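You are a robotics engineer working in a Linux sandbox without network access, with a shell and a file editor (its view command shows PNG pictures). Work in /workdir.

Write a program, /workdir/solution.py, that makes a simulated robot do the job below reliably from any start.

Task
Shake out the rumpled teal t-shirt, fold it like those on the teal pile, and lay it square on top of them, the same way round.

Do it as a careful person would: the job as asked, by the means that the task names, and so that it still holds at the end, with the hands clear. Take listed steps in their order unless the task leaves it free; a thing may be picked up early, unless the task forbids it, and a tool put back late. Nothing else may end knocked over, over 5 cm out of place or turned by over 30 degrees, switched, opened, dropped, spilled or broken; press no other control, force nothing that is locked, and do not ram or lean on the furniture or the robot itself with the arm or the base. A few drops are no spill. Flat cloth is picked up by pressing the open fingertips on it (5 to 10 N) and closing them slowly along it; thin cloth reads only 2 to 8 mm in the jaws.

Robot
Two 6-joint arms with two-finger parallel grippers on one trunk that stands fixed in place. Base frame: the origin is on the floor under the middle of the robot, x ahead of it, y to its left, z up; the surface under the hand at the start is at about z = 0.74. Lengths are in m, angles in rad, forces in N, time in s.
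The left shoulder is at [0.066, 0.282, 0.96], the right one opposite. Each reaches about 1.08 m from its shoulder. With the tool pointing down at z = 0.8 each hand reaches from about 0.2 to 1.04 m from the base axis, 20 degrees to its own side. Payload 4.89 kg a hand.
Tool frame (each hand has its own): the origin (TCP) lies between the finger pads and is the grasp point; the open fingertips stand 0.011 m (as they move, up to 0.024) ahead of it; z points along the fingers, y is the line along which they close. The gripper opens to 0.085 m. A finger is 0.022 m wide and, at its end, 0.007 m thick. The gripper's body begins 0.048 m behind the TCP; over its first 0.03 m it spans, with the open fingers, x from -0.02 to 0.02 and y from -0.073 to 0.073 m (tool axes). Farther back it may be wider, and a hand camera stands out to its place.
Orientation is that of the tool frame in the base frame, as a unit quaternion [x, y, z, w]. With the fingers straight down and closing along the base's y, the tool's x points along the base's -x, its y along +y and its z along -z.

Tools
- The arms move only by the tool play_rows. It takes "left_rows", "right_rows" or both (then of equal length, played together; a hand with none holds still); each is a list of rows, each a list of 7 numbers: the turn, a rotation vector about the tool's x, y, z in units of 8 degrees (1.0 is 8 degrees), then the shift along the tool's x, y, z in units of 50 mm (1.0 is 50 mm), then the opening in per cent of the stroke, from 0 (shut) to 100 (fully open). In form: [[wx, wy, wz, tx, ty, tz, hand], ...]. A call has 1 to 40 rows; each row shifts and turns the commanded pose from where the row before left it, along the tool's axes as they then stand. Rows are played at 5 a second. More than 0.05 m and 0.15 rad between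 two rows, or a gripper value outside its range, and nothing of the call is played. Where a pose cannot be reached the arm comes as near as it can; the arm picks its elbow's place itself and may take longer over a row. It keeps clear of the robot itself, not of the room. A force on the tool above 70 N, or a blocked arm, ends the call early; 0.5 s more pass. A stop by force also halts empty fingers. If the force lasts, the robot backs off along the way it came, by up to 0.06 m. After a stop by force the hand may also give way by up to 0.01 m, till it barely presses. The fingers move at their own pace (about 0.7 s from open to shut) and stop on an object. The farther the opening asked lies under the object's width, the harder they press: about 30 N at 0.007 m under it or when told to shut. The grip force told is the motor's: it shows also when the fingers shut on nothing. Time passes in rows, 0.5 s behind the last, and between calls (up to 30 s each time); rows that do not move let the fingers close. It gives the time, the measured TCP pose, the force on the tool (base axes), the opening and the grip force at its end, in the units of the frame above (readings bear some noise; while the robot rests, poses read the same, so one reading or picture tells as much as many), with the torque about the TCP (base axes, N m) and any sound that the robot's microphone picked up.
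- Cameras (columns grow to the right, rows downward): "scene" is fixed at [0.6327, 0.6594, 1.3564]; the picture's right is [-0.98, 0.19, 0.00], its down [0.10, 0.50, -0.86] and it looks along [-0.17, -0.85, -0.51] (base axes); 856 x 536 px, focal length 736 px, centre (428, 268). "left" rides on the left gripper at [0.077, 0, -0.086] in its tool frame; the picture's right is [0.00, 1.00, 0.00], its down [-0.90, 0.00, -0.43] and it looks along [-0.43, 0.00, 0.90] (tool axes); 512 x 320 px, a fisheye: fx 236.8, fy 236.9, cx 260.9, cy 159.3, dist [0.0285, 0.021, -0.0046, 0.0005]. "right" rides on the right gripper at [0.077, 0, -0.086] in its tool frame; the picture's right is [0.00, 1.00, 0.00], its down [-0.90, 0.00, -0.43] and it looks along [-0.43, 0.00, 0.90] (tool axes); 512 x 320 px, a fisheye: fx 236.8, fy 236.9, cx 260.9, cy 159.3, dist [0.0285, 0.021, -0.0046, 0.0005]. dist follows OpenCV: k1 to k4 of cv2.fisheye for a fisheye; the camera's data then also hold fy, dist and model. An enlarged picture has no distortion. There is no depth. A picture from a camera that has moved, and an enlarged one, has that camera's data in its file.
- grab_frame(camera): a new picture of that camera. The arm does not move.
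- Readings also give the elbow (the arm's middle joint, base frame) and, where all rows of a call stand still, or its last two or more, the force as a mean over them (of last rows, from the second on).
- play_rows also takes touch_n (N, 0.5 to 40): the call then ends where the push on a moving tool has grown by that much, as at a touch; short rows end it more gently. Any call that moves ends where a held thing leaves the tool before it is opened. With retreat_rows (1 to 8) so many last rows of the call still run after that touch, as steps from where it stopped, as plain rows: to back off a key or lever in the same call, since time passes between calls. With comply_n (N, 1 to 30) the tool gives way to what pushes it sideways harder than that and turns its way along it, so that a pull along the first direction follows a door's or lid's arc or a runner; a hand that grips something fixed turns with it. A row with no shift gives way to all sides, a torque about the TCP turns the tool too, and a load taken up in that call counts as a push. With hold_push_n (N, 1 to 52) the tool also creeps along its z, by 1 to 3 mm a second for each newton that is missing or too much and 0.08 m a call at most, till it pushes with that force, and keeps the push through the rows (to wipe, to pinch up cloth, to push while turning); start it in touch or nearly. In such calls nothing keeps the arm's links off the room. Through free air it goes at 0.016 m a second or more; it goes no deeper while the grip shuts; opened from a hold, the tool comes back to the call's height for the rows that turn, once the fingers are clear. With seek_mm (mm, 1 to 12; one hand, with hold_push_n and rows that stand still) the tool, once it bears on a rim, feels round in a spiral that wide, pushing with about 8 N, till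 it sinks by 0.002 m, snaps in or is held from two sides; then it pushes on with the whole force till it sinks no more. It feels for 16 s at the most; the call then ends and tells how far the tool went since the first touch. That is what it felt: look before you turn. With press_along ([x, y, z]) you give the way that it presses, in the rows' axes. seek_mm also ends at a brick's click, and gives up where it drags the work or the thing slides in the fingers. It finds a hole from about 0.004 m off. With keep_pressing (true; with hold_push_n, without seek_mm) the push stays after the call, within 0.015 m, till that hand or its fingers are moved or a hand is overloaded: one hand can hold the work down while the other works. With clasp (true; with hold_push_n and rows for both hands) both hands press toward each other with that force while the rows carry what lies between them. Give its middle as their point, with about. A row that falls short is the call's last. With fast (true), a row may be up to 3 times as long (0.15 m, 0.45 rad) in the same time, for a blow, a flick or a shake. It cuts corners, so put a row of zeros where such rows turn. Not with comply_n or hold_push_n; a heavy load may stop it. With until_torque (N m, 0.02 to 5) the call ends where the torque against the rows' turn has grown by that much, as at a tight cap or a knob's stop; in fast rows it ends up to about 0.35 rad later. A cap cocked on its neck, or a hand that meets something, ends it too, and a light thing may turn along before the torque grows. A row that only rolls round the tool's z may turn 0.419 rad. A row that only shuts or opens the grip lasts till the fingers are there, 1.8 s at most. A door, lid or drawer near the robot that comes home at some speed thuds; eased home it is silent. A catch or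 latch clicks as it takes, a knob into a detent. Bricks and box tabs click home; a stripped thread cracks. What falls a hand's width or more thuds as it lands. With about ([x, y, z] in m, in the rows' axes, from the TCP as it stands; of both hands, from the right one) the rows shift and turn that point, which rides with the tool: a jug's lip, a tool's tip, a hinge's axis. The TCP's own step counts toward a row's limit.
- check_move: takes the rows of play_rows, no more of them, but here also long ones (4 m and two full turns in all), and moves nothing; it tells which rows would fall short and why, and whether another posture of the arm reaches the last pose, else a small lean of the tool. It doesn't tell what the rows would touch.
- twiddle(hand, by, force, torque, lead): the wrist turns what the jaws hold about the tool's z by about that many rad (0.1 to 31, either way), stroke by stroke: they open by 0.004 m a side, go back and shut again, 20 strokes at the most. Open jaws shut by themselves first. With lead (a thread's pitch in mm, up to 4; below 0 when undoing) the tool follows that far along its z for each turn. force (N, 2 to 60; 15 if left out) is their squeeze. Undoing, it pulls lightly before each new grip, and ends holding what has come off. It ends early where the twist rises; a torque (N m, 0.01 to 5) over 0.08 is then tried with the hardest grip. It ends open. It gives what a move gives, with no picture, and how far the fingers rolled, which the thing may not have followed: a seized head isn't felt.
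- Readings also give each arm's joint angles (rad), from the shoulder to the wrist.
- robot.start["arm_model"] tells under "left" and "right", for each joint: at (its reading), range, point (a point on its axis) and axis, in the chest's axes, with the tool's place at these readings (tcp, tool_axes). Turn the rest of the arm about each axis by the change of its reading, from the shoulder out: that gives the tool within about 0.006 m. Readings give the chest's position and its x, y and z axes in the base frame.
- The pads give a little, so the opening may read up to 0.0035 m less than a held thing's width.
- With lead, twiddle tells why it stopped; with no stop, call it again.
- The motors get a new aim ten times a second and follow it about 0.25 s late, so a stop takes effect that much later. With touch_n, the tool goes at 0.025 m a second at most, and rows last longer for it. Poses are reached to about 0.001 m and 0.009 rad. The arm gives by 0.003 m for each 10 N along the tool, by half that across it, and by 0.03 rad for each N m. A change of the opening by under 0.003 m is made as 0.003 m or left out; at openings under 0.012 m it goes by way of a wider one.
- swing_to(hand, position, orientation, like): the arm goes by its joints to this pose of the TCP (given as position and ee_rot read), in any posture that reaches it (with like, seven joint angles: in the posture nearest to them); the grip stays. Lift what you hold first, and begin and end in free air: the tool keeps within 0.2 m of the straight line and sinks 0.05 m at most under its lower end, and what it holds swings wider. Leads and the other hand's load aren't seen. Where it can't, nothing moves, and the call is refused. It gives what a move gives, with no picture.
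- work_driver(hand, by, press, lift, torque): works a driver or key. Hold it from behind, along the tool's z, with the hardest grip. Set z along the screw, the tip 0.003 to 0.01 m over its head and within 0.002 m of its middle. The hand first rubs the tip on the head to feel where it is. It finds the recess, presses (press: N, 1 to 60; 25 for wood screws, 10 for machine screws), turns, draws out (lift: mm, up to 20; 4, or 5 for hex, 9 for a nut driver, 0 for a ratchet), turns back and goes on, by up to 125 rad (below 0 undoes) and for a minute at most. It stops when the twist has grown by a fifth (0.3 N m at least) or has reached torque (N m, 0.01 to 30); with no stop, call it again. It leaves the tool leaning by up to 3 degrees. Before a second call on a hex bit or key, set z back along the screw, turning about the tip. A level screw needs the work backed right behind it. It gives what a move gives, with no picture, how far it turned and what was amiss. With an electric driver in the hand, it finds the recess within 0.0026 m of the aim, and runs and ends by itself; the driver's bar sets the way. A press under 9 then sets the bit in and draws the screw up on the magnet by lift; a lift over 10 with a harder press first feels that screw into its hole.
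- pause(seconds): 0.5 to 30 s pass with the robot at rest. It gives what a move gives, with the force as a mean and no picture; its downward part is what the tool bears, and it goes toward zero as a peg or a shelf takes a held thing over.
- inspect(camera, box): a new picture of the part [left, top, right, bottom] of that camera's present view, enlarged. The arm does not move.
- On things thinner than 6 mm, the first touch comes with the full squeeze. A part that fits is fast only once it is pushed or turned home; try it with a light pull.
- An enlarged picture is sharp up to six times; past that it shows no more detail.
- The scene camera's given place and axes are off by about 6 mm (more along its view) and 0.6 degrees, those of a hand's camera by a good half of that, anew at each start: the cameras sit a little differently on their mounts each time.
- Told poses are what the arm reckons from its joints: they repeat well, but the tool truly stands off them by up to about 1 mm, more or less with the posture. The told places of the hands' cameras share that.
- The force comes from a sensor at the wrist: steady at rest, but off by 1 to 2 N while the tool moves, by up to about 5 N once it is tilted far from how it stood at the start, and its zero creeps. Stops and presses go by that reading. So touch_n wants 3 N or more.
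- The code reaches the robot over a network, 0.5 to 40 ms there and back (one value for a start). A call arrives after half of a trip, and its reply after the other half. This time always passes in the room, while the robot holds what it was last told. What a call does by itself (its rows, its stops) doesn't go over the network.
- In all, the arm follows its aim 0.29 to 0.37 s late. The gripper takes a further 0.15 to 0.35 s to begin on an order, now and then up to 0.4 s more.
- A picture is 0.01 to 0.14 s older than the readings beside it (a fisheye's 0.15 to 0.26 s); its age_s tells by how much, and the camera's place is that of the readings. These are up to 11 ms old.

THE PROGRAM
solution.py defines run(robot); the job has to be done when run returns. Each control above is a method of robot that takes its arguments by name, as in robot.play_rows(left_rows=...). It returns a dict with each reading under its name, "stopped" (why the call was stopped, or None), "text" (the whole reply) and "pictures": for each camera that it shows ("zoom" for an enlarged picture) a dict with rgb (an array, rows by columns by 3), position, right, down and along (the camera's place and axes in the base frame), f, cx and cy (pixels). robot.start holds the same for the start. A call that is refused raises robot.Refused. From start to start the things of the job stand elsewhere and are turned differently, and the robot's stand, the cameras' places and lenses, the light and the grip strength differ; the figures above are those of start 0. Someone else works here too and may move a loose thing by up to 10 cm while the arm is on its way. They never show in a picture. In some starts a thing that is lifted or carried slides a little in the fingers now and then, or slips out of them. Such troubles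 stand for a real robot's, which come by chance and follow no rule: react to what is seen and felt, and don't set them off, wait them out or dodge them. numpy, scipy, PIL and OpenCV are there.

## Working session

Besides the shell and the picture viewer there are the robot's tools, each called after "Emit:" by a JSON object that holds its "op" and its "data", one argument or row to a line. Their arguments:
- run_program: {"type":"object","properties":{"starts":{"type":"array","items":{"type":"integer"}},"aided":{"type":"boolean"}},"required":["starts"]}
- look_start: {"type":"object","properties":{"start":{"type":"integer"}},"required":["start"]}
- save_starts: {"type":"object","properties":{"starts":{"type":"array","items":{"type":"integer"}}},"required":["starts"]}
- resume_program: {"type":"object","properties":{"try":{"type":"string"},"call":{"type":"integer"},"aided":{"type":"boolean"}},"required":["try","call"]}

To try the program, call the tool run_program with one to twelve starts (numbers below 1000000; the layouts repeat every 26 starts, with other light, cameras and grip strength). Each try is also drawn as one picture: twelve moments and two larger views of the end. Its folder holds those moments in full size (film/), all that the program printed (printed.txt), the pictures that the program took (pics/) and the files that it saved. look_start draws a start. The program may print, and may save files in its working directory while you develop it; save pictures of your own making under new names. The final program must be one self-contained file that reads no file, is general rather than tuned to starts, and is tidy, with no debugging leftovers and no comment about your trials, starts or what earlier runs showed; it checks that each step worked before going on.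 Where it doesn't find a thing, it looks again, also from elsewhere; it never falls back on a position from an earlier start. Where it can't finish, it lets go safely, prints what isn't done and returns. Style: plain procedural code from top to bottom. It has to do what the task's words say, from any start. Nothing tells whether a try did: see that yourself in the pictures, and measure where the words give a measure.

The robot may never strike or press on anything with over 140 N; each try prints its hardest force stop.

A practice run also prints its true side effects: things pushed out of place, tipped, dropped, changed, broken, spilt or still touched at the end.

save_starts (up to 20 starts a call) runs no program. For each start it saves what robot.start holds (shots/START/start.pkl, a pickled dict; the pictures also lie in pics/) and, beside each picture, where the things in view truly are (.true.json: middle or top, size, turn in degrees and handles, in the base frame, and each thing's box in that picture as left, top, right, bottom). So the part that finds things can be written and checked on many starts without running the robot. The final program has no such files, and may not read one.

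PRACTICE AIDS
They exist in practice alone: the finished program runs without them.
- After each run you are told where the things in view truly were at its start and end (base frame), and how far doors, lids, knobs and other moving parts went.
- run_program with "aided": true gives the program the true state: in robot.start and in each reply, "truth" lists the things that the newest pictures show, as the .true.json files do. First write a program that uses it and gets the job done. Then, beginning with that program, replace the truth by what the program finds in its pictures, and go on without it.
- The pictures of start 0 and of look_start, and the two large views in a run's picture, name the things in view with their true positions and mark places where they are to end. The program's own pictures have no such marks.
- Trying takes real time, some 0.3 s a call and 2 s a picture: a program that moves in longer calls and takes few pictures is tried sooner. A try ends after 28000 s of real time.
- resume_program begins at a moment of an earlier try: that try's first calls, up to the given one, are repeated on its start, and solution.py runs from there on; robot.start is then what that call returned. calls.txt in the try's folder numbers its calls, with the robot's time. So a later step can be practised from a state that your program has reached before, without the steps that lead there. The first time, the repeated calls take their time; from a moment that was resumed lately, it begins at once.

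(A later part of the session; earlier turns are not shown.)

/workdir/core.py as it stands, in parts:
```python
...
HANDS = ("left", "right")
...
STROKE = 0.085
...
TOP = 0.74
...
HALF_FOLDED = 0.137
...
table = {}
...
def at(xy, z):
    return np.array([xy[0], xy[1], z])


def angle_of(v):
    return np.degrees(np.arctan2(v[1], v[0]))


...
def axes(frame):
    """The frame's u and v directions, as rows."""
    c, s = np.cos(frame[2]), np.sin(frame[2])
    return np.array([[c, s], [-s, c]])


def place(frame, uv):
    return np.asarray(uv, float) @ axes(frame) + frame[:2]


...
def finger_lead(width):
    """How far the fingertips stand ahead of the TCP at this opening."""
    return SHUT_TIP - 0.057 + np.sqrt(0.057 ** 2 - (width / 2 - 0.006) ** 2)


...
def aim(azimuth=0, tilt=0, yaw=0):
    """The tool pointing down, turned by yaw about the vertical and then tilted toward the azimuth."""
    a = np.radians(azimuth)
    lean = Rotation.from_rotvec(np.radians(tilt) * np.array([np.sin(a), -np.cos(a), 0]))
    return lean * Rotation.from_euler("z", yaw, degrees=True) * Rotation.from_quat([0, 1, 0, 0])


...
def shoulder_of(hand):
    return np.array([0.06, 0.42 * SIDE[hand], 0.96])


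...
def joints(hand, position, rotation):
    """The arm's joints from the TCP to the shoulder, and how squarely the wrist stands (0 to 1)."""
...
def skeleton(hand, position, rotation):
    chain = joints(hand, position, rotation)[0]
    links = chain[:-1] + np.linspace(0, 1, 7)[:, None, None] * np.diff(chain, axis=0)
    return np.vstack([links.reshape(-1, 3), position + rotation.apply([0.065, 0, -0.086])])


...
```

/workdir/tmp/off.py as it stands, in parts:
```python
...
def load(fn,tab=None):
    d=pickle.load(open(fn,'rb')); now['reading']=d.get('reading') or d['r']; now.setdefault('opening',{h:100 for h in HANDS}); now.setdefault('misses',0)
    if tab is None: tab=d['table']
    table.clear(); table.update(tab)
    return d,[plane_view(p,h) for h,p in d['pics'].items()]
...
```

```bash
cd /workdir && cat tmp/t34.py; cat tmp/off.py; cat tmp/mock.py | head -120; cat tmp/lg.sh; nproc
```

```text
exec(open('/workdir/tmp/off.py').read())
table.update(near=0.54,far=1.24)
def gap(leg):
    a,b=[skeleton(h,*leg[h][:2]) for h in HANDS]; D=np.sqrt(((a[:,None]-b)**2).sum(-1)); i,j=np.unravel_index(D.argmin(),D.shape)
    return round(D.min(),3),(i%6,j%6),np.round(a[i],2),np.round(b[j],2)
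def tl(r): return round(np.degrees(np.arccos(-r.apply([0,0,1])[2])))
for name,p in (('69',(0.745,-0.247,3.23)),('69goal',(0.748,-0.263,3.189)),('63',(0.686,-0.226,3.163)),('60',(0.63,-0.172,3.17)),('35',(0.59,-0.136,3.21))):
    for c in (0.03,0):
        leg=at_sides(SIDE,np.array(p),c); print(name,c,gap(leg),[tl(leg[h][1]) for h in HANDS],[round(np.linalg.norm(joints(h,*leg[h][:2])[0][3]-shoulder_of(h)),3) for h in HANDS])
p=np.array((0.745,-0.247,3.19))
for shift in (0,0.04,0.08,0.1):
  for st in (0.045,0.03):
    leg={h:beside(h,p,s,0.03,0,-st*s-shift) for h,s in SIDE.items()}; print(shift,st,gap(leg),[tl(leg[h][1]) for h in HANDS],[round(np.linalg.norm(joints(h,*leg[h][:2])[0][3]-shoulder_of(h)),3) for h in HANDS])
for ang in np.arange(1.6,3.3,0.2):
    p=np.array((0.76,-0.27,ang)); leg=at_sides(SIDE,p,0); print(round(ang,1),gap(leg),[tl(leg[h][1]) for h in HANDS],[round(np.linalg.norm(joints(h,*leg[h][:2])[0][3]-shoulder_of(h)),3) for h in HANDS])
"""offline helpers: load a look pickle (old or new format) into core's state"""
import pickle,sys,glob,os,time
exec(open('/workdir/core.py').read())
def load(fn,tab=None):
    d=pickle.load(open(fn,'rb')); now['reading']=d.get('reading') or d['r']; now.setdefault('opening',{h:100 for h in HANDS}); now.setdefault('misses',0)
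    if tab is None: tab=d['table']
    table.clear(); table.update(tab)
    return d,[plane_view(p,h) for h,p in d['pics'].items()]
def old_survey(rundir):
    fn=sorted(glob.glob(rundir+'/*_look.pkl'))[0]
    d=pickle.load(open(fn,'rb')); now['reading']=d.get('reading') or d['r']
    class R:
        def grab_frame(s,camera): return {'pictures':d['pics']}
    now['robot']=R(); g=globals(); mv=g['move']; g['move']=lambda *a,**k:None
    try: survey()
    finally: g['move']=mv
    return dict(table),d
def tile(d,views,scale=0.8,name='',dy=0.0,marks=True):
    acc=0;n=0
    for v in views:
        c=np.exp(-((MAP_Y-v['picture']['position'][1])/0.2)**2*0.5)+1e-6; wt=v['seen']*c**3; acc=acc+v['rgb']*wt[...,None]; n=n+wt
    im=np.uint8(np.clip(255*(0.85*acc/(n[...,None]+1e-30))**0.75,0,255)).copy()
    if d.get('T') and marks:
        for k,q in enumerate(d['T']['own_corners']+[d['T']['neck']]):
            cv2.circle(im,tuple(int(a) for a in cell(q)[::-1]),4,[(255,0,0),(255,120,0),(0,0,255),(0,160,255),(255,0,255)][k],-1 if q[2]<0.78 else 1)
    return im
def crop(im,scale,name='',dy=0.0,w=440):
    i0,j0=cell((table['near']-0.1,table['mid']-0.55+dy)); im=im[max(i0,0):i0+320,max(j0,0):j0+w][::-1,::-1]
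    o=np.zeros((320,w,3),np.uint8); o[-im.shape[0]:,-im.shape[1]:]=im
    o=cv2.resize(o,None,fx=scale,fy=scale,interpolation=cv2.INTER_AREA); cv2.putText(o,name,(2,14),0,0.5,(255,0,0),1)
    return o
def dots(im,pts,col,r=1):
    for p in pts: cv2.circle(im,tuple(int(a) for a in cell(p)[::-1]),r,col,-1)
def sheet(ts,c,out='/workdir/tmp/m1.png'):
    ts=ts+[ts[0]*0]*(-len(ts)%c)
    cv2.imwrite(out,np.vstack([np.hstack(ts[i:i+c]) for i in range(0,len(ts),c)])[:,:,::-1])
import sys,os,pickle
src=open('/workdir/solution.py').read(); DIR='/tmp/mock/'+(sys.argv[1] if len(sys.argv)>1 else 'x').replace(':','_'); os.makedirs(DIR,exist_ok=True); os.chdir(DIR)
exec(src); _D['mock']=True; _D['limit']=300
World={}
class Mock:
    class Refused(Exception): pass
    def __init__(s):
        s.p={h:np.array([0.55,0.3*SIDE[h],1.08]) for h in HANDS}; s.R={h:aim() for h in HANDS}; s.g={h:100 for h in HANDS}; s.t=0; s.start=s.reply(); s.bad=[]
    def reply(s):
        r=dict(clock=round(s.t,1),stopped=None,text='clock',pictures={h:dict(position=s.p[h]+s.R[h].apply([0.077,0,-0.086])) for h in HANDS})
        for h in HANDS: r.update({h+'_position':s.p[h].tolist(),h+'_ee_rot':s.R[h].as_quat().tolist(),h+'_width':max(0.004,s.g[h]*0.00085),h+'_grasp_force':0,h+'_wrist_force':[0,0,0]})
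        return r
    def play_rows(s,fast=False,**kw):
        n=max(len(kw.get(h+'_rows',[])) for h in HANDS); who=_who2()
        if kw.get('touch_n')==4: n=int(n*0.6)
        for i in range(n):
            for h in HANDS:
                if h+'_rows' not in kw: continue
                row=np.array(kw[h+'_rows'][i]); k=3 if fast else 1
                assert np.linalg.norm(row[3:6])*0.05<=0.05*k+1e-9 and np.linalg.norm(row[:3])*np.radians(8)<=0.15*k+1e-9 and 0<=row[6]<=100,row
                s.p[h]=s.p[h]+s.R[h].apply(row[3:6]*0.05); s.R[h]=s.R[h]*Rotation.from_rotvec(row[:3]*np.radians(8)); s.g[h]=row[6]
                ch,q=joints(h,s.p[h],s.R[h]); d=np.linalg.norm(ch[3]-shoulder_of(h))
                body=s.p[h]+s.R[h].apply([[0,0,-0.06],[0,0,-0.3],[0.04,0,-0.086]])
                rim=s.p[h]+s.R[h].apply([[0.11, 0.025, -0.065], [0.11, -0.025, -0.065], [0, 0.07, -0.05],[0, -0.07, -0.05], [-0.08, 0, -0.13]])
                why=[w for w,b in (('far',d>0.817),('near',d<0.17),('sing',q<0.2),('wall',body[:,0].max()>World['E']+0.58),('rim',rim[:,2].min()<TOP+0.004)) if b]
                if why: s.bad.append((who+str(_D['n']+1),h[0],why[0],np.round(s.p[h],2).tolist(),round(float(d),3),round(float(q),2)))
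            g=arm_gap(*[skeleton(h,s.p[h],s.R[h]) for h in HANDS])
            if g<0.135: s.bad.append((who+str(_D['n']+1),'gap',round(g,3)))
        s.t+=0.2*n+0.5; r=s.reply()
        if kw.get('touch_n')==4: r['stopped']='touch'
        if who.startswith('clamp'):
            s.k=getattr(s,'k',0)+1
            if s.k%2==0: r['left_wrist_force']=r['right_wrist_force']=[6,0,0]
        return r
    def grab_frame(s,camera): return s.reply()
    def pause(s,seconds): s.t+=seconds; return s.reply()
def _who2():
    f=sys._getframe(2); names=[]
    while f and len(names)<2:
        if f.f_code.co_name not in ('move','wrapper','call'): names.append(f.f_code.co_name)
        f=f.f_back
    return '<'.join(names)
def plane_view(picture,hand,z=0):
    E,mid=World['E'],World['mid']; teal=np.zeros(MAP_X.shape,np.uint8)
    pile=table['pile'] if table.get('pile') is not None else np.r_[E+0.251,mid-0.565,np.pi/2]
    polys=[place(pile,folded_pattern())]+([World['poly']] if World['poly'] is not None else [])
    for poly in polys: cv2.fillPoly(teal,[np.int32([cell(p)[::-1] for p in poly])],1)
    rgb=np.ones(MAP_X.shape+(3,),np.float32); rgb[MAP_X<E]=0.4; rgb[MAP_Y>mid+0.42]=(0.7,0.5,0.3); rgb[teal>0]=(0.2,0.4,0.35)
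    orange=np.zeros(MAP_X.shape,bool)
    for c in [pile[:2]]+([np.mean(World['poly'],0)] if World['up'] else []):
        k=np.hypot(MAP_X-c[0],MAP_Y-c[1])<0.035; rgb[k]=(0.9,0.6,0.4); teal[k]=0; orange|=k
    return dict(picture=picture,hand=hand,seen=np.ones(MAP_X.shape,bool),rgb=rgb,teal=teal>0,pale=teal==0,orange=orange,weight=np.ones(MAP_X.shape,np.float32))
def put(poly,up=False): World.update(poly=None if poly is None else np.array(poly),up=up)
OPEN=pattern(OPEN_SIDE,OPEN_SIDE)
def after_corners(out,hand):
    side=World['side']; x1=fingertips('left')[0]; mid=World['mid']
    A=np.array([0.228,0.66])*[-side,1]; C=np.array([0.365,0.161])*[side,1]
    d=(A-C)*side; f=np.r_[0,0,np.pi/2-np.arctan2(d[1],d[0])]; f[:2]=np.array([x1,mid])-place(f,(A+C)/2)
    q=place(f,resample(OPEN,0.01)[0]); put(q[q[:,0]<x1+0.01]); World['st']='diag'
def before_glance(hands):
    if World['st']=='collar':
        f=World['f']; f[1]=min(f[1],fingertips('left')[1]+0.165-LENGTH); put(place(f,pattern(FOLDED_SIDE,FOLDED_SIDE))); World['st']='x'
    if len(hands)==1:
        g=fingertips(OTHER[hands[0]])
        if World['st']=='sh':
            hx=max(World['E']+0.07,0.36); y=g[1]+0.36
            put([[hx,y-0.22],[hx,y+0.22],[hx+0.3,y+0.2],[g[0],g[1]]])
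        else:
            s=-SIDE[hands[0]]; put([[g[0],g[1]-0.48*s],[g[0]+0.1,g[1]-0.2*s],[g[0],g[1]],[g[0]-0.1,g[1]-0.2*s]])
def after_lay(out,span,y,drop,end,yaws):
    World['lay']=(y+span/2,y-span/2,end)
def after_sh(out,*a):
    yl,yr,end=World['lay']; World['st']='flat'; put(place(np.r_[end-0.2,yl-0.655,0],OPEN),World['side']>0)
def after_turn(out,mask,match,offset):
    yl,yr,end=World['lay']; f=np.r_[end+0.005-offset,yl-0.66,0]
    put(place(f,pattern(OPEN_SIDE,[(offset-0.01,0.031),(offset-0.01,LENGTH)])),not World['up'])
def after_side(out,mask,match):
    f=match.copy(); f[0]=min(f[0],np.clip(0.48,table['near']+0.03,table['near']+0.22)+HALF_FOLDED); World['f']=f
    put(place(f,pattern(FOLDED_SIDE,FOLDED_SIDE)))
def after_collar(out,mask,match):
    g=(fingertips('left')+fingertips('right'))/2; World['f']=f=np.r_[g[0],g[1]+0.04-FOLDED_LENGTH/2,np.pi]; put(place(f,folded_pattern()),True)
_wrap('spread_by_corners',after=after_corners); _wrap('glance',before=before_glance); _wrap('lay_away',after=after_lay)
_wrap('spread_by_shoulders',before=lambda *a:World.update(st='sh'),after=after_sh); _wrap('turn_over',after=after_turn)
_wrap('fold_near_side',after=after_side); _wrap('fold_collar_over',before=lambda *a:World.update(st='collar'),after=after_collar); _wrap('draw_onto_pile',after=lambda *a:put(None))
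def trial(E,mid,side):
    table.clear(); World.update(E=E,mid=mid,side=side,st='heap'); c=np.array([E+0.25,mid-0.06]); put(c+[[-.1,-.1],[.1,-.1],[.12,.1],[-.13,.12]])
    if os.path.exists('log.txt'): os.remove('log.txt')
    m=Mock(); run(m); log=open('log.txt').read(); os.rename('log.txt',f'log_{E}_{mid}_{side}.txt')
    print(E,mid,side,'t',round(m.t),'calls',_D['n'],' '.join(l.split()[1][:11] for l in log.split('\n') if l.startswith('==')))
    for l in sorted(set(l for l in log.split('\n') if l.startswith('!!'))): print('    ',l)
    seen={}
    for b in m.bad: seen.setdefault(b[:3] if b[1]!='gap' else b[:2],[]).append(b)
    for k,v in seen.items(): print('    ',len(v),min(v,key=lambda b:b[2]) if k[1]=='gap' else v[len(v)//2])
ALL=[(0.44,0.12),(0.44,-0.17),(0.54,0.03),(0.49,0.19),(0.29,-0.02),(0.19,0.17),(0.44,-0.02),(0.44,0.03),(0.49,-0.02),(0.49,0.08),(0.39,-0.02),(0.39,0.03),(0.39,0.08),(0.34,0.03),(0.34,0.08),(0.29,0.08)]
if __name__=='__main__':
    for E,mid in eval('ALL['+(sys.argv[1] if len(sys.argv)>1 else ':6')+']'):
        trial(E,mid,1 if round(E*100+mid*100)%2 else -1)
for d in runs/$1_start*; do echo "##### $d"; grep -E "^(==|!!|   print|   over|   tigh|   trail|   folded|   verd|   pile|      >|      STOP)" $d/log.txt | grep -v "force on the tool changed by as much" | sed 's/np.float64//g; s/array//g; s/print_area/P/; s/spread_by_//; s/ \[\]//' | sed -E 's/([0-9]\.[0-9]{3})[0-9]+/\1/g; s/trail \(.*\(([0-9.]+)\)\)/trail \1/' | cut -c1-190 | awk '/^(==|!!|      )/{printf "\n%s",$0; next}{printf " %s",$0}END{print ""}' | tr -s ' '; done
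2
```

```bash
cd /workdir && grep -n "turn_pile\|STOP\|!!\|pile \[" runs/023_start69/log.txt | cut -c1-260 | head -60
```

```text
30:      STOP stopped in row 13 (right hand): the force on the tool changed by as much as was asked; the commanded pose now 
57:      STOP stopped in row 12 (left hand): the force on the tool changed by as much as was asked; the commanded pose now l
177:   pile [ 0.78405758 -0.55221011  1.57423039]
191:   pile [ 0.78097177 -0.53820349  1.57628796]
211:   pile [ 0.7793915  -0.32855511  1.60720637]
212:== turn_pile 109 []
213:110 come_down_beside<turn_pile[5] t=187.8 R1542 | l [0.817, -0.14, 0.844] F[-1.0, -0.2, 1.6] w0.0853 | r [0.74, -0.514, 0.841] F[-0.2, 0.5, 1.6] w0.0853
214:111 come_down_beside<turn_pile[1] t=189.4 R1544 | l [0.818, -0.14, 0.804] F[-0.4, 0.0, -0.4] w0.0853 | r [0.742, -0.515, 0.804] F[0.1, 0.8, 0.3] w0.0853
215:112 come_down_beside<turn_pile[10] t=192.0 R1547 | l [0.818, -0.142, 0.756] F[-0.7, 0.2, 0.7] w0.0853 | r [0.741, -0.516, 0.755] F[0.1, 1.1, 0.1] w0.0853
216:113 turn_pile<move_pile[4] t=193.4 R1548 | l [0.818, -0.165, 0.756] F[-0.5, -0.6, 0.4] w0.0853 | r [0.74, -0.489, 0.755] F[-0.3, 0.5, -0.1] w0.0853
217:114 clamp_pile<turn_pile[1] t=194.2 R1549 | l [0.819, -0.168, 0.757] F[-0.6, 1.4, 0.2] w0.0853 | r [0.74, -0.486, 0.755] F[0.1, 0.4, 0.1] w0.0853
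218:115 clamp_pile<turn_pile[1] t=195.6 R1553 | l [0.819, -0.17, 0.756] F[-0.9, 0.1, 0.4] w0.0853 | r [0.74, -0.486, 0.754] F[0.2, 0.6, 0.4] w0.0853
219:116 clamp_pile<turn_pile[1] t=196.4 R1556 | l [0.818, -0.172, 0.758] F[-0.7, 2.2, 0.0] w0.0853 | r [0.74, -0.483, 0.755] F[0.3, -1.9, 0.0] w0.0853
220:117 clamp_pile<turn_pile[1] t=197.2 R1559 | l [0.819, -0.172, 0.756] F[-0.6, 5.0, 0.3] w0.0853 | r [0.74, -0.483, 0.755] F[-0.3, -3.7, 0.3] w0.0853
221:118 clamp_pile<turn_pile[1] t=198.0 R1561 | l [0.819, -0.172, 0.756] F[-1.2, 9.1, 1.2] w0.0853 | r [0.739, -0.483, 0.755] F[0.4, -9.9, -0.3] w0.0853
223:119 turn_pile<move_pile[7] t=200.0 R1567 | l [0.725, -0.156, 0.754] F[-9.4, 17.6, 3.4] w0.0848 | r [0.814, -0.459, 0.756] F[10.7, -17.9, -0.7] w0.0853
224:120 clamp_pile<turn_pile[1] t=200.8 R1569 | l [0.726, -0.155, 0.755] F[-13.5, 21.6, 4.3] w0.0853 | r [0.812, -0.46, 0.756] F[13.7, -21.6, -0.6] w0.0853
226:121 turn_pile<move_pile[6] t=202.7 R1574 | l [0.649, -0.184, 0.754] F[-2.5, 2.1, 0.5] w0.0855 | r [0.865, -0.384, 0.753] F[2.4, -0.9, -1.0] w0.0853
227:122 clamp_pile<turn_pile[1] t=203.5 R1577 | l [0.647, -0.176, 0.755] F[-1.2, 0.5, 0.0] w0.0853 | r [0.87, -0.393, 0.754] F[0.8, -0.3, -0.3] w0.0853
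228:123 clamp_pile<turn_pile[1] t=204.3 R1579 | l [0.648, -0.176, 0.754] F[-2.9, 2.2, 0.8] w0.0853 | r [0.87, -0.394, 0.755] F[2.8, -1.3, -0.4] w0.0853
229:124 clamp_pile<turn_pile[1] t=205.3 R1582 | l [0.648, -0.176, 0.755] F[-5.1, 2.7, 2.5] w0.0853 | r [0.87, -0.394, 0.755] F[6.0, -1.9, 0.2] w0.0853
231:125 turn_pile<move_pile[6] t=207.1 R1586 | l [0.601, -0.226, 0.754] F[-2.9, -0.1, -0.7] w0.0853 | r [0.897, -0.3, 0.754] F[2.8, 0.6, -0.5] w0.0853
232:126 turn_pile<move_pile[4] t=208.3 R1592 | l [0.575, -0.226, 0.759] F[-0.1, 0.4, -0.2] w0.0853 | r [0.927, -0.299, 0.797] F[-0.7, 0.5, -0.5] w0.0853
234:!! move_pile a hand fell short of its place [('move_pile', 1089), ('turn_pile', 1073), ('move', 249)]
252:   pile [ 0.74767425 -0.25372981  3.16016441]
308:   pile [ 0.74508865 -0.24768622  3.22460688]
309:== turn_pile 144 []
310:145 come_down_beside<turn_pile[5] t=237.8 R2130 | l [0.569, -0.132, 0.932] F[2.5, -2.1, -0.3] w0.0853 | r [0.874, -0.275, 0.935] F[2.4, -1.4, -0.9] w0.0848
311:      STOP stopped in row 5 (left hand): the arm was blocked (arm near the other arm); the commanded pose is now the meas
314:!! move_pile stopped in row 5 (left hand): the arm was blocked (arm near the other arm); the commanded pose is now the measured one [('move_pile', 1089), ('turn_pile', 1067), ('come_down_beside', 1006), ('move', 247)]
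331:   pile [ 0.74604387 -0.2465231   3.23386021]
332:== turn_pile 151 []
333:152 come_down_beside<turn_pile[5] t=245.8 R2146 | l [0.558, -0.19, 0.865] F[-0.1, 0.9, 0.6] w0.0853 | r [0.914, -0.274, 0.869] F[-0.3, 0.7, -0.6] w0.0848
336:153 come_down_beside<turn_pile[2] t=246.5 R2147 | l [0.557, -0.19, 0.865] F[-0.2, 0.4, 0.7] w0.0853 | r [0.914, -0.274, 0.87] F[0.1, 0.6, 0.2] w0.0848
337:      STOP stopped in row 1 (left hand): the arm was blocked (arm near the other arm); the commanded pose is now the meas
340:!! move_pile stopped in row 1 (left hand): the arm was blocked (arm near the other arm); the commanded pose is now the measured one [('move_pile', 1089), ('turn_pile', 1067), ('come_down_beside', 1007), ('move', 247)]
359:   pile [ 0.73495839 -0.24944137  3.22205013]
360:== turn_pile 159 []
361:160 come_down_beside<turn_pile[5] t=253.6 R2164 | l [0.548, -0.197, 0.856] F[0.3, 0.2, 0.4] w0.0853 | r [0.903, -0.278, 0.865] F[-0.2, 0.4, 0.7] w0.0848
364:161 come_down_beside<turn_pile[2] t=254.3 R2166 | l [0.548, -0.197, 0.856] F[-0.3, 0.2, 0.9] w0.0853 | r [0.902, -0.277, 0.865] F[-0.3, 1.2, 1.2] w0.0848
365:      STOP stopped in row 2 (left hand): the arm was blocked (arm near the other arm); the commanded pose is now the meas
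368:!! move_pile stopped in row 2 (left hand): the arm was blocked (arm near the other arm); the commanded pose is now the measured one [('move_pile', 1089), ('turn_pile', 1067), ('come_down_beside', 1007), ('move', 247)]
386:   pile [ 0.74537127 -0.24764746  3.22984205]
387:== turn_pile 167 []
388:168 come_down_beside<turn_pile[5] t=262.7 R2185 | l [0.559, -0.192, 0.872] F[0.1, 0.2, 0.0] w0.0853 | r [0.913, -0.273, 0.87] F[-0.7, 0.9, 0.2] w0.0848
391:169 come_down_beside<turn_pile[2] t=264.4 R2187 | l [0.558, -0.196, 0.862] F[-0.2, -0.2, 1.0] w0.0853 | r [0.912, -0.274, 0.87] F[-0.2, 1.2, 0.3] w0.0848
394:!! move_pile a hand fell short of its place [('move_pile', 1089), ('turn_pile', 1067), ('come_down_beside', 1007), ('move', 249)]
412:   pile [ 0.74516724 -0.2482507   3.22470375]
413:== turn_pile 175 []
414:176 come_down_beside<turn_pile[5] t=272.0 R2204 | l [0.568, -0.133, 0.932] F[2.1, -0.8, 0.1] w0.0853 | r [0.874, -0.275, 0.932] F[2.7, -0.6, -1.7] w0.0848
415:      STOP stopped in row 5 (left hand): the arm was blocked (arm near the other arm); the commanded pose is now the meas
418:!! move_pile stopped in row 5 (left hand): the arm was blocked (arm near the other arm); the commanded pose is now the measured one [('move_pile', 1089), ('turn_pile', 1067), ('come_down_beside', 1006), ('move', 247)]
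435:   pile [ 0.74566958 -0.24766606  3.22778735]
436:== turn_pile 182 []
437:183 come_down_beside<turn_pile[5] t=280.5 R2222 | l [0.571, -0.107, 0.96] F[1.6, -1.8, 0.0] w0.0853 | r [0.853, -0.272, 0.963] F[1.4, -2.0, -1.5] w0.0848
438:      STOP stopped in row 5 (left hand): the arm was blocked (arm near the other arm); the commanded pose is now the meas
441:!! move_pile stopped in row 5 (left hand): the arm was blocked (arm near the other arm); the commanded pose is now the measured one [('move_pile', 1089), ('turn_pile', 1067), ('come_down_beside', 1006), ('move', 247)]
458:   pile [ 0.74539304 -0.24791869  3.22489422]
459:== turn_pile 189 []
460:190 come_down_beside<turn_pile[5] t=289.1 R2240 | l [0.569, -0.132, 0.932] F[1.6, -2.2, -1.2] w0.0853 | r [0.875, -0.274, 0.933] F[2.5, -1.3, -3.2] w0.0848
```

```bash
cd /workdir && cat > tmp/t35.py <<'EOF'
exec(open('/workdir/tmp/off.py').read())
table.update(near=0.54,far=1.24)
def gap(leg):
    a,b=[skeleton(h,*leg[h][:2]) for h in HANDS]; D=np.sqrt(((a[:,None]-b)**2).sum(-1)); i,j=np.unravel_index(D.argmin(),D.shape)
    return round(D.min(),3),(i%6,j%6)
def bes(hand,pile,side,clear,height,along,tilt):
    tips = at(place(pile, (side * (HALF_FOLDED + 0.017 + clear), along)), TOP + 0.004 + height)
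    rotation = aim(angle_of(-side * axes(pile)[0]), tilt, np.degrees(pile[2]) - 180)
    return tips + rotation.apply([0, 0, -finger_lead(STROKE)]),rotation
for p in ((0.745,-0.247,3.23),(0.748,-0.263,3.14),(0.72,-0.263,3.14)):
  p=np.array(p); print(p)
  for c,hgt in ((0.03,0.085),(0.03,0),(0.015,0),(0,0)):
    for st in (0.045,0.07):
      o=[]
      for tl,tr in ((6,6),(6,0),(6,-6),(15,6),(25,6),(25,0),(15,0)):
        leg={'left':bes('left',p,1,c,hgt,-st,tl),'right':bes('right',p,-1,c,hgt,st,tr)}
        o.append('%.3f/%.3f'%(gap(leg)[0],np.linalg.norm(joints('right',*leg['right'])[0][3]-shoulder_of('right'))))
      print(c,hgt,st,*o)
EOF
python3 tmp/t35.py; grep -n "near\b" runs/023_start69/log.txt | head -2; grep -n "fold_near_side\|over<\|centred" runs/023_start69/log.txt | cut -c1-220 | head; python3 - <<'EOF'
import json,glob,collections
c=collections.Counter()
for s in range(26):
    fn=glob.glob(f'/workdir/shots/{s}/pics/*scene.true.json')
    if not fn: continue
    t=json.load(open(fn[0]))
    if s==0: print(str(t)[:1500])
EOF
```

```text
[ 0.745 -0.247  3.23 ]
0.03 0.085 0.045 0.088/0.812 0.120/0.783 0.149/0.756 0.061/0.812 0.057/0.812 0.096/0.783 0.099/0.783
0.03 0.085 0.07 0.113/0.810 0.140/0.782 0.167/0.754 0.095/0.810 0.093/0.810 0.122/0.782 0.123/0.782
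0.03 0 0.045 0.107/0.802 0.149/0.775 0.177/0.748 0.094/0.802 0.101/0.802 0.138/0.775 0.138/0.775
0.03 0 0.07 0.130/0.801 0.166/0.773 0.192/0.747 0.121/0.801 0.123/0.801 0.154/0.773 0.157/0.773
0.015 0 0.045 0.142/0.787 0.176/0.760 0.201/0.733 0.128/0.787 0.131/0.787 0.162/0.760 0.164/0.760
0.015 0 0.07 0.161/0.786 0.192/0.758 0.215/0.731 0.148/0.786 0.150/0.786 0.176/0.758 0.180/0.758
0 0 0.045 0.172/0.772 0.201/0.745 0.218/0.718 0.158/0.772 0.157/0.772 0.186/0.745 0.189/0.745
0 0 0.07 0.189/0.771 0.217/0.743 0.237/0.716 0.175/0.771 0.174/0.771 0.198/0.743 0.203/0.743
[ 0.748 -0.263  3.14 ]
0.03 0.085 0.045 0.106/0.807 0.138/0.778 0.164/0.751 0.087/0.807 0.086/0.807 0.118/0.778 0.119/0.778
0.03 0.085 0.07 0.136/0.804 0.162/0.776 0.185/0.748 0.122/0.804 0.123/0.804 0.146/0.776 0.147/0.776
0.03 0 0.045 0.128/0.797 0.164/0.770 0.190/0.743 0.119/0.797 0.124/0.797 0.154/0.770 0.155/0.770
0.03 0 0.07 0.156/0.794 0.186/0.767 0.209/0.740 0.149/0.794 0.150/0.794 0.175/0.767 0.179/0.767
0.015 0 0.045 0.159/0.782 0.190/0.755 0.212/0.728 0.147/0.782 0.150/0.782 0.176/0.755 0.178/0.755
0.015 0 0.07 0.182/0.779 0.209/0.752 0.230/0.725 0.172/0.779 0.172/0.779 0.195/0.752 0.199/0.752
0 0 0.045 0.187/0.767 0.214/0.740 0.224/0.713 0.173/0.767 0.173/0.767 0.198/0.740 0.201/0.740
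0 0 0.07 0.207/0.764 0.233/0.737 0.246/0.710 0.195/0.764 0.194/0.764 0.215/0.737 0.220/0.737
[ 0.72  -0.263  3.14 ]
0.03 0.085 0.045 0.124/0.779 0.154/0.751 0.178/0.723 0.113/0.779 0.109/0.779 0.133/0.751 0.142/0.751
0.03 0.085 0.07 0.151/0.776 0.176/0.748 0.197/0.720 0.142/0.776 0.136/0.776 0.156/0.748 0.166/0.748
0.03 0 0.045 0.158/0.769 0.186/0.742 0.207/0.715 0.154/0.769 0.149/0.769 0.172/0.742 0.176/0.742
0.03 0 0.07 0.181/0.766 0.206/0.739 0.224/0.712 0.175/0.766 0.171/0.766 0.191/0.739 0.195/0.739
0.015 0 0.045 0.182/0.754 0.208/0.727 0.227/0.700 0.176/0.754 0.169/0.754 0.190/0.727 0.198/0.727
0.015 0 0.07 0.202/0.751 0.225/0.724 0.243/0.697 0.195/0.751 0.188/0.751 0.207/0.724 0.214/0.724
0 0 0.045 0.206/0.739 0.229/0.712 0.224/0.685 0.196/0.739 0.189/0.739 0.208/0.712 0.218/0.712
0 0 0.07 0.224/0.736 0.245/0.708 0.246/0.682 0.216/0.736 0.206/0.736 0.224/0.708 0.233/0.708
8:{'near': np.float64(0.545), 'far': np.float64(1.245), 'mid': np.float64(0.034999999999999976), 'left': np.float64(0.4575), 'pile': array([ 0.78758539, -0.53996885,  1.57169457])}
311:      STOP stopped in row 5 (left hand): the arm was blocked (arm near the other arm); the commanded pose is now the meas
75: 52 turn_over<next_step[5] t=102.5 R855 | l [0.341, 0.316, 1.342] F[-0.1, -0.4, -0.2] w0.0035 | r [0.342, -0.29, 1.343] F[0.1, 1.0, -0.1] w0.004
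91: 64 turn_over<next_step[5] t=122.8 R1069 | l [0.339, 0.333, 1.307] F[-0.7, -0.7, -0.5] w0.004 | r [0.342, -0.291, 1.31] F[0.2, 1.4, 0.4] w0.0035
104:== fold_near_side 72 []
106: 73 pinch<fold_near_side[4] t=136.6 R1178 | l [0.628, 0.338, 0.833] F[-0.5, 1.0, 0.2] w0.0435 | r [0.579, -0.213, 0.832] F[-0.1, 0.8, 0.7] w0.0432
107: 74 pinch<fold_near_side[10] t=140.3 R1217 | l [0.646, 0.337, 0.766] F[-2.1, 0.1, 4.4] w0.004 | r [0.596, -0.211, 0.766] F[-1.5, 0.8, 5.8] w0.0035
109: 75 fold_near_side<next_step[19] t=145.1 R1281 | l [0.653, 0.337, 0.776] F[0.1, 0.3, -0.5] w0.0025 | r [0.704, -0.212, 0.776] F[-1.4, 0.3, 0.3] w0.0035
110: 77 release<fold_near_side[7] t=147.7 R1302 | l [0.693, 0.337, 0.857] F[0.0, -0.5, -0.3] w0.0253 | r [0.744, -0.212, 0.856] F[-0.8, -0.2, -0.6] w0.0255
120:   centred (array([ 0.70907412, -0.32765783,  0.00093985]), array([0.2625003, 0.2675003, 0.2675003, 0.2725003, 0.2750003, 0.2800003,
130: 84 fold_collar_over<next_step[18] t=160.2 R1412 | l [0.596, 0.066, 0.911] F[-0.1, -0.3, -0.1] w0.0015 | r [0.823, 0.058, 0.911] F[-0.3, 1.0, 0.4] w0.004
134: 87 fold_collar_over<next_step[11] t=163.3 R1463 | l [0.61, 0.278, 0.785] F[-0.6, -0.8, 0.9] w0.0015 | r [0.831, 0.251, 0.783] F[1.9, -0.1, 2.7] w0.004
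{'time_s': 0.0, 'things': [{'name': 'teal t-shirt', 'centre': [0.628, -0.004, 0.785], 'corners': [[0.534, -0.047, 0.83], [0.689, -0.095, 0.741], [0.779, 0.047, 0.742], [0.579, 0.134, 0.741]], 'top_z': 0.873, 'own_corners': [[0.626, -0.016, 0.795], [0.713, 0.008, 0.741], [0.65, -0.018, 0.741], [0.625, 0.122, 0.741]], 'lies_open': 0.13, 'neck': [0.632, 0.034, 0.744], 'box': [194, 311, 423, 528]}]}
```

```bash
cd /workdir && grep -H "pinch<draw_onto_pile\[1[0-9]\|draw_onto_pile<repeat" runs/02[0-3]_start*/log.txt | sed 's/runs\///' | cut -c1-220; ls runs | tail -30
```

```text
021_start35/log.txt:143 pinch<draw_onto_pile[10] t=226.3 R1648 | l [0.479, 0.13, 0.773] F[0.0, -3.6, 13.5] w0.0076 | r [0.681, 0.167, 0.773] F[-1.4, -1.3, 9.6] w0.0076
021_start35/log.txt:144 draw_onto_pile<repeat[22] t=231.5 R1727 | l [0.486, -0.252, 0.811] F[0.3, 2.3, 13.0] w0.0068 | r [0.69, -0.247, 0.811] F[0.0, 2.7, 3.8] w0.0061
022_start35/log.txt: 54 pinch<draw_onto_pile[10] t=209.3 R396 | l [0.507, 0.112, 0.773] F[-1.4, -3.5, 12.8] w0.0072 | r [0.686, 0.13, 0.771] F[-0.5, -1.1, 7.0] w0.0072
022_start35/log.txt: 55 draw_onto_pile<repeat[27] t=215.5 R515 | l [0.508, -0.284, 0.814] F[-0.1, 0.4, 2.0] w0.0061 | r [0.684, -0.292, 0.818] F[0.1, 2.6, 1.1] w0.0068
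023_start60/log.txt:132 pinch<draw_onto_pile[10] t=214.5 R2097 | l [0.523, 0.079, 0.774] F[0.7, -4.5, 19.0] w0.0124 | r [0.737, 0.09, 0.773] F[0.3, -4.1, 10.1] w0.008
023_start60/log.txt:133 draw_onto_pile<repeat[24] t=220.3 R2469 | l [0.513, -0.298, 0.816] F[0.8, 4.6, 9.2] w0.0104 | r [0.732, -0.301, 0.818] F[-0.1, 0.0, 1.3] w0.0068
023_start63/log.txt:150 pinch<draw_onto_pile[10] t=247.0 R2252 | l [0.571, 0.024, 0.772] F[0.4, -3.5, 13.6] w0.0066 | r [0.8, 0.031, 0.772] F[-0.7, -2.1, 7.2] w0.0031
023_start63/log.txt:151 draw_onto_pile<repeat[26] t=248.8 R2334 | l [0.569, 0.004, 0.834] F[0.7, 0.9, -0.2] w0.0055 | r [0.798, 0.004, 0.835] F[0.2, -0.1, -0.2] w0.0
023_start63/log.txt:158 pinch<draw_onto_pile[10] t=262.1 R2672 | l [0.559, -0.002, 0.772] F[0.3, -2.6, 10.4] w0.0074 | r [0.786, 0.004, 0.773] F[-0.1, -3.4, 11.0] w0.0027
023_start63/log.txt:159 draw_onto_pile<repeat[24] t=263.9 R2775 | l [0.557, -0.026, 0.839] F[0.1, 1.6, -0.8] w0.0066 | r [0.785, -0.024, 0.838] F[-0.9, 0.4, -0.1] w0.0008
023_start63/log.txt:166 pinch<draw_onto_pile[10] t=281.5 R3252 | l [0.547, -0.013, 0.772] F[0.6, -2.9, 12.4] w0.009 | r [0.776, 0.0, 0.772] F[-1.2, -2.8, 11.0] w0.0016
023_start63/log.txt:175 pinch<draw_onto_pile[10] t=301.2 R3526 | l [0.55, -0.016, 0.772] F[1.2, -1.7, 10.4] w0.0086 | r [0.776, -0.008, 0.773] F[0.0, -2.1, 11.7] w0.0328
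023_start63/log.txt:176 draw_onto_pile<repeat[24] t=307.0 R3636 | l [0.595, -0.382, 0.814] F[0.6, 0.4, 0.1] w0.0074 | r [0.827, -0.365, 0.816] F[-0.8, 0.2, 0.1] w0.0328
023_start63/log.txt:182 pinch<draw_onto_pile[10] t=322.9 R3786 | l [0.546, -0.361, 0.806] F[0.5, 0.2, -0.6] w0.0 | r [0.842, -0.297, 0.806] F[-0.5, -0.4, -0.2] w0.0
023_start63/log.txt:191 pinch<draw_onto_pile[10] t=339.7 R3878 | l [0.543, -0.358, 0.806] F[0.7, -0.3, -0.8] w0.0 | r [0.838, -0.298, 0.805] F[-0.1, -0.9, -0.6] w0.0
023_start69/log.txt:136 pinch<draw_onto_pile[10] t=222.2 R1663 | l [0.622, -0.018, 0.773] F[0.1, -2.3, 10.3] w0.0073 | r [0.847, -0.007, 0.772] F[-1.6, -1.9, 9.0] w0.0035
023_start69/log.txt:137 draw_onto_pile<repeat[24] t=228.0 R1904 | l [0.635, -0.392, 0.816] F[-0.5, 2.3, 4.9] w0.006 | r [0.862, -0.405, 0.818] F[0.6, 0.8, 0.7] w0.0032
014_start13
015_start13
016_start6
017_start13
018_start13
019_start0
019_start13
019_start17
019_start22
019_start3
019_start9
020_start0
020_start13
020_start17
020_start22
020_start3
020_start9
021_start26
021_start29
021_start35
021_start39
021_start43
021_start48
022_start35
023_start52
023_start57
023_start60
023_start63
023_start69
023_start74
```

```bash
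cd /workdir && sh tmp/lg.sh 023 | cut -c1-330 | sed -n 1,200p | grep -v "^!! move_pile\|STOP" | head -120
```

```text
##### runs/023_start52
 P 0.0
== corners 11 ['left'] trail 0.654 tighten 0.694 P 0.0
== shoulders 28 tighten 0.622 P 0.0
== turn_over 48 [0.175] P 0.009
== turn_over 60 [0.141] P 0.0
== turn_over 72 [0.175] P 0.009
== turn_over 84 [(0.152)] P 0.0
== corners 98 ['right'] trail 0.799 tighten 0.756 P 0.007
== shoulders 115 tighten 0.627 P 0.003
== corners 137 ['right'] trail 0.769 tighten 0.749
##### runs/023_start57
 P 0.0
== corners 11 ['left'] trail 0.636 trail 0.747 tighten 0.700 P 0.001
== corners 36 ['left'] trail 0.767 tighten 0.738 P 0.0
== corners 55 ['left'] trail 0.693 tighten 0.724 P 0.0
== corners 74 ['right'] trail 0.784 tighten 0.714 P 0.0
== corners 93 ['right'] trail 0.775 tighten 0.741 P 0.010
== shoulders 110 tighten 0.597 P 0.007
== turn_over 130 [0.141]
##### runs/023_start60
 P 0.0
== corners 11 ['left'] trail 0.697 tighten 0.713 P 8.125e-05
== shoulders 28 tighten 0.598 P 0.000
== turn_over 48 [0.175] P 0.005
== turn_over 60 [0.141] P 0.000
== fold_near_side 72 P 0.0 overhang 0.001 verdict strip_frame True
== fold_collar_over 81 P 0.011 folded_frame (([0.618, 0.229, 3.174]), (0.277), (0.357)) overhang 0.012 verdict is_neat True folded_frame (([0.620, 0.230, 3.169]), (0.277), (0.356)) folded_frame (([ 0.680, -0.546, 1.577]), (0.269), (0.338)) pile [ 0.680 -0.546 1.577] folded_frame (([ 0.680 , -0.532, 1.583]), (0.267), (0.339)) pil
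== push_pile 101 [(-0.232)] folded_frame (([ 0.673, -0.230, 1.629]), (0.265), (0.337)) pile [ 0.673 -0.230 1.629]
== turn_pile 109 folded_frame (([ 0.619, -0.158, 3.154]), (0.266), (0.342)) pile [ 0.619 -0.158 3.154]
== draw_onto_pile 128 [(0.356)] folded_frame (([ 0.624, -0.148, 3.151 ]), (0.265), (0.341)) folded_frame (([0.619, 0.236, 3.180]), (0.278), (0.357))
== draw_onto_pile 135 [(0.356)] folded_frame (([ 0.622, -0.144, 3.160]), (0.282), (0.367)) folded_frame (([ 0.622, -0.150, 3.159]), (0.282), (0.366)) pile [ 0.622 -0.150 3.159]
== turn_pile 140 folded_frame (([ 0.672, -0.217, 1.578]), (0.282), (0.371)) pile [ 0.672 -0.217 1.578]
== push_pile 157 [(-0.546)] folded_frame (([ 0.677, -0.532 , 1.586]), (0.280), (0.369)) pile [ 0.677 -0.532 1.586]
== push_pile 165 [(-0.546)] folded_frame (([ 0.677, -0.533 , 1.584 ]), (0.280), (0.369)) pile [ 0.677 -0.533 1.584 ]
== push_pile 173 [(-0.546)] folded_frame (([ 0.673, -0.534, 1.585]), (0.281), (0.368)) pile [ 0.673 -0.534 1.585]
== push_pile 181 [(-0.546)] folded_frame (([ 0.678 , -0.533, 1.584]), (0.280), (0.369)) pile [ 0.678 -0.533 1.584]
== push_pile 189 [(-0.546)] folded_frame (([ 0.676, -0.534, 1.585]), (0.280), (0.370)) pile [ 0.676 -0.534 1.585]
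== push_pile 197 [(-0.546)]
!! stack_shirt the pile is not back in its place: it did not stay in place [('stack_shirt', 1172), ('repeat', 1160)]
 > left hand out of reach, approached as far as the arm can: row 1 (row 1: joint 3 at its end (1 is at the shoulder); short by 0.008 m and 0.0 rad)
##### runs/023_start63
 P 0.0
== corners 11 ['left'] trail 0.674 tighten 0.729 P 0.0
== corners 30 ['left'] trail 0.746 tighten 0.767 P 0.010
== shoulders 47 tighten 0.597 P 0.011
== turn_over 67 [0.141] P 0.0
== fold_near_side 79 P 0.0 verdict strip_frame False overhang 0.012
== fold_collar_over 88
!! next_step a pinch caught no cloth [('fold_collar_over', 891), ('pinch', 591)] P 0.0 verdict strip_frame False overhang 0.012
== fold_collar_over 96 P 0.011 folded_frame (([0.676, 0.175, 3.170]), (0.295), (0.352)) overhang 0.008 verdict is_neat True folded_frame (([0.677, 0.175, 3.163]), (0.295), (0.352)) folded_frame (([ 0.735, -0.493, 1.574]), (0.269), (0.334)) pile [ 0.735 -0.493 1.574] folded_frame (([ 0.734, -0.488, 1.576]), (0.268), (0.334)) pile
== push_pile 116 [(-0.285)] folded_frame (([ 0.727, -0.286, 1.632]), (0.266), (0.336)) pile [ 0.727 -0.286 1.632]
== turn_pile 124 folded_frame (([ 0.681, -0.227, 3.109]), (0.269), (0.341)) pile [ 0.681 -0.227 3.109]
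== draw_onto_pile 146 [(0.352)] folded_frame (([ 0.687, -0.226, 3.109 ]), (0.268), (0.343)) folded_frame (([0.679, 0.175, 3.163]), (0.295), (0.350))
!! draw_onto_pile stopped in row 5 (right hand): the held thing left the tool; the commanded pose is now the measured one [('draw_onto_pile', 1121), ('move', 247)]
== draw_onto_pile 154 [(0.352)] folded_frame (([ 0.683, -0.232, 3.103]), (0.270), (0.346)) folded_frame (([0.666 , 0.149, 3.164]), (0.294), (0.351))
!! draw_onto_pile stopped in row 5 (right hand): the held thing left the tool; the commanded pose is now the measured one [('draw_onto_pile', 1121), ('move', 247)]
== draw_onto_pile 162 [(0.352)] folded_frame (([ 0.669, -0.070 , 3.274]), (0.269), (0.677)) folded_frame (([0.653, 0.131, 3.193]), (0.294), (0.330))
!! draw_onto_pile a pinch caught no cloth [('draw_onto_pile', 1110), ('pinch', 591)]
== draw_onto_pile 171 [(0.352)] folded_frame (([ 0.673, -0.074 , 3.285]), (0.271), (0.677)) folded_frame (([0.655, 0.128, 3.164]), (0.291), (0.332))
== draw_onto_pile 178 [(0.352)] folded_frame (([ 0.675, -0.220, 3.351]), (0.362), (0.387))
!! draw_onto_pile a pinch caught no cloth [('draw_onto_pile', 1110), ('pinch', 591)]
 > left hand out of reach, approached as far as the arm can: row 1 (row 1: joint 3 at its end (1 is at the shoulder); short by 0.035 m and 0.0 rad)
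== draw_onto_pile 187 [(0.352)] folded_frame (([ 0.673, -0.218, 3.342]), (0.361), (0.388))
##### runs/023_start69
 P 0.0
== corners 11 ['left'] trail 0.751 tighten 0.716 P 0.0
== shoulders 28 tighten 0.593 P 0.0
== turn_over 48 [0.175] P 0.005
== turn_over 60 [0.141] P 0.0
== fold_near_side 72 P 0.0 overhang 0.001 verdict strip_frame True
== fold_collar_over 81 P 0.011 folded_frame (([0.729, 0.142, 3.188 ]), (0.285), (0.361)) overhang 0.006 verdict is_neat True folded_frame (([0.729, 0.142, 3.189]), (0.284), (0.361)) folded_frame (([ 0.784, -0.552, 1.574]), (0.272), (0.334)) pile [ 0.784 -0.552 1.574] folded_frame (([ 0.780, -0.538, 1.576]), (0.270), (0.331)) pil
== push_pile 101 [(-0.323)] folded_frame (([ 0.779 , -0.328, 1.607]), (0.267), (0.330)) pile [ 0.779 -0.328 1.607]
== turn_pile 109
 > left hand out of reach, approached as far as the arm can: row 3 (row 3: the arm would meet the other arm; short by 0.039 m and 0.0 rad)
 > left hand out of reach, approached as far as the arm can: row 1 (row 1: the arm would meet the other arm; short by 0.015 m and 0.0 rad) folded_frame (([ 0.747, -0.253, 3.160]), (0.267), (0.341)) pile [ 0.747 -0.253 3.160]
== draw_onto_pile 132 [(0.361)] folded_frame (([ 0.746, -0.250, 3.174]), (0.266), (0.344)) folded_frame (([0.728, 0.141, 3.185]), (0.287), (0.361))
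== draw_onto_pile 139 [(0.361)] folded_frame (([ 0.739, -0.246, 3.228]), (0.287), (0.362)) folded_frame (([ 0.745, -0.247, 3.224]), (0.288), (0.362)) pile [ 0.745 -0.247 3.224]
== turn_pile 144
 > left hand out of reach, approached as far as the arm can: row 5 (row 5: the arm would meet the other arm; short by 0.026 m and 0.0 rad)
 > right hand out of reach, approached as far as the arm can: row 5 (row 5: the arm would meet the other arm; short by 0.025 m and 0.017 rad)
== turn_pile 151
 > left hand out of reach, approached as far as the arm can: row 5 (row 5: the arm would meet the other arm; short by 0.038 m and 0.0 rad)
 > right hand out of reach, approached as far as the arm can: row 5 (row 5: the arm would meet the other arm; short by 0.035 m and 0.017 rad)
 > left hand out of reach, approached as far as the arm can: row 1 (row 1: the arm would meet the other arm; short by 0.024 m and 0.0 rad)
 > right hand out of reach, approached as far as the arm can: row 1 (row 1: the arm would meet the other arm; short by 0.024 m and 0.0 rad)
 > left hand out of reach, approached as far as the arm can: row 1 (row 1: the arm would meet the other arm; short by 0.031 m and 0.0 rad)
 > right hand out of reach, approached as far as the arm can: row 1 (row 1: the arm would meet the other arm; short by 0.025 m and 0.0 rad) folded_frame (([ 0.734, -0.249, 3.222]), (0.288), (0.363)) pile [ 0.734 -0.249 3.222]
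== turn_pile 159
 > left hand out of reach, approached as far as the arm can: row 5 (row 5: the arm would meet the other arm; short by 0.026 m and 0.0 rad)
 > right hand out of reach, approached as far as the arm can: row 5 (row 5: the arm would meet the other arm; short by 0.032 m and 0.017 rad)
 > left hand out of reach, approached as far as the arm can: row 1 (row 1: the arm would meet the other arm; short by 0.02 m and 0.0 rad)
 > right hand out of reach, approached as far as the arm can: row 1 (row 1: the arm would meet the other arm; short by 0.022 m and 0.0 rad)
 > left hand out of reach, approached as far as the arm can: row 1 (row 1: the arm would meet the other arm; short by 0.025 m and 0.0 rad) folded_frame (([ 0.745, -0.247, 3.229]), (0.289), (0.364)) pile [ 0.745 -0.247 3.229]
== turn_pile 167
 > left hand out of reach, approached as far as the arm can: row 5 (row 5: the arm would meet the other arm; short by 0.041 m and 0.0 rad)
 > right hand out of reach, approached as far as the arm can: row 5 (row 5: the arm would meet the other arm; short by 0.035 m and 0.017 rad)
 > left hand out of reach, approached as far as the arm can: row 1 (row 1: the arm would meet the other arm; short by 0.026 m and 0.0 rad)
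 > right hand out of reach, approached as far as the arm can: row 1 (row 1: the arm would meet the other arm; short by 0.035 m and 0.0 rad)
 > left hand out of reach, approached as far as the arm can: row 1 (row 1: the arm would meet the other arm; short by 0.032 m and 0.0 rad) folded_frame (([ 0.745, -0.248 , 3.224]), (0.288), (0.361)) pile [ 0.745 -0.248 3.224]
== turn_pile 175
 > left hand out of reach, approached as far as the arm can: row 5 (row 5: the arm would meet the other arm; short by 0.026 m and 0.0 rad)
 > right hand out of reach, approached as far as the arm can: row 5 (row 5: the arm would meet the other arm; short by 0.025 m and 0.017 rad)
== turn_pile 182
 > left hand out of reach, approached as far as the arm can: row 5 (row 5: the arm would meet the other arm; short by 0.026 m and 0.0 rad)
 > right hand out of reach, approached as far as the arm can: row 5 (row 5: the arm would meet the other arm; short by 0.025 m and 0.017 rad)
== turn_pile 189
 > left hand out of reach, approached as far as the arm can: row 5 (row 5: the arm would meet the other arm; short by 0.026 m and 0.0 rad)
 > right hand out of reach, approached as far as the arm can: row 5 (row 5: the arm would meet the other arm; short by 0.025 m and 0.017 rad)
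!! stack_shirt the pile is not back in its place: stopped in row 5 (left hand): the arm was blocked (arm near the other arm); the commanded pose is now the measured one [('stack_shirt', 1172
##### runs/023_start74
 P 0.0
== corners 11 ['left'] trail 0.680 tighten 0.711 P 0.0
== shoulders 28 tighten 0.613 P 0.0
== turn_over 48 [0.175] P 0.009
== turn_over 60 [0.141] P 0.0
== fold_near_side 72 P 0.0 verdict strip_frame False
== corners 83 ['right'] trail 0.736 tighten 0.703 P 0.0
== corners 102 ['right'] trail 0.779 tighten 0.722 P 0.000
== shoulders 119 tighten 0.617 P 0.001
```

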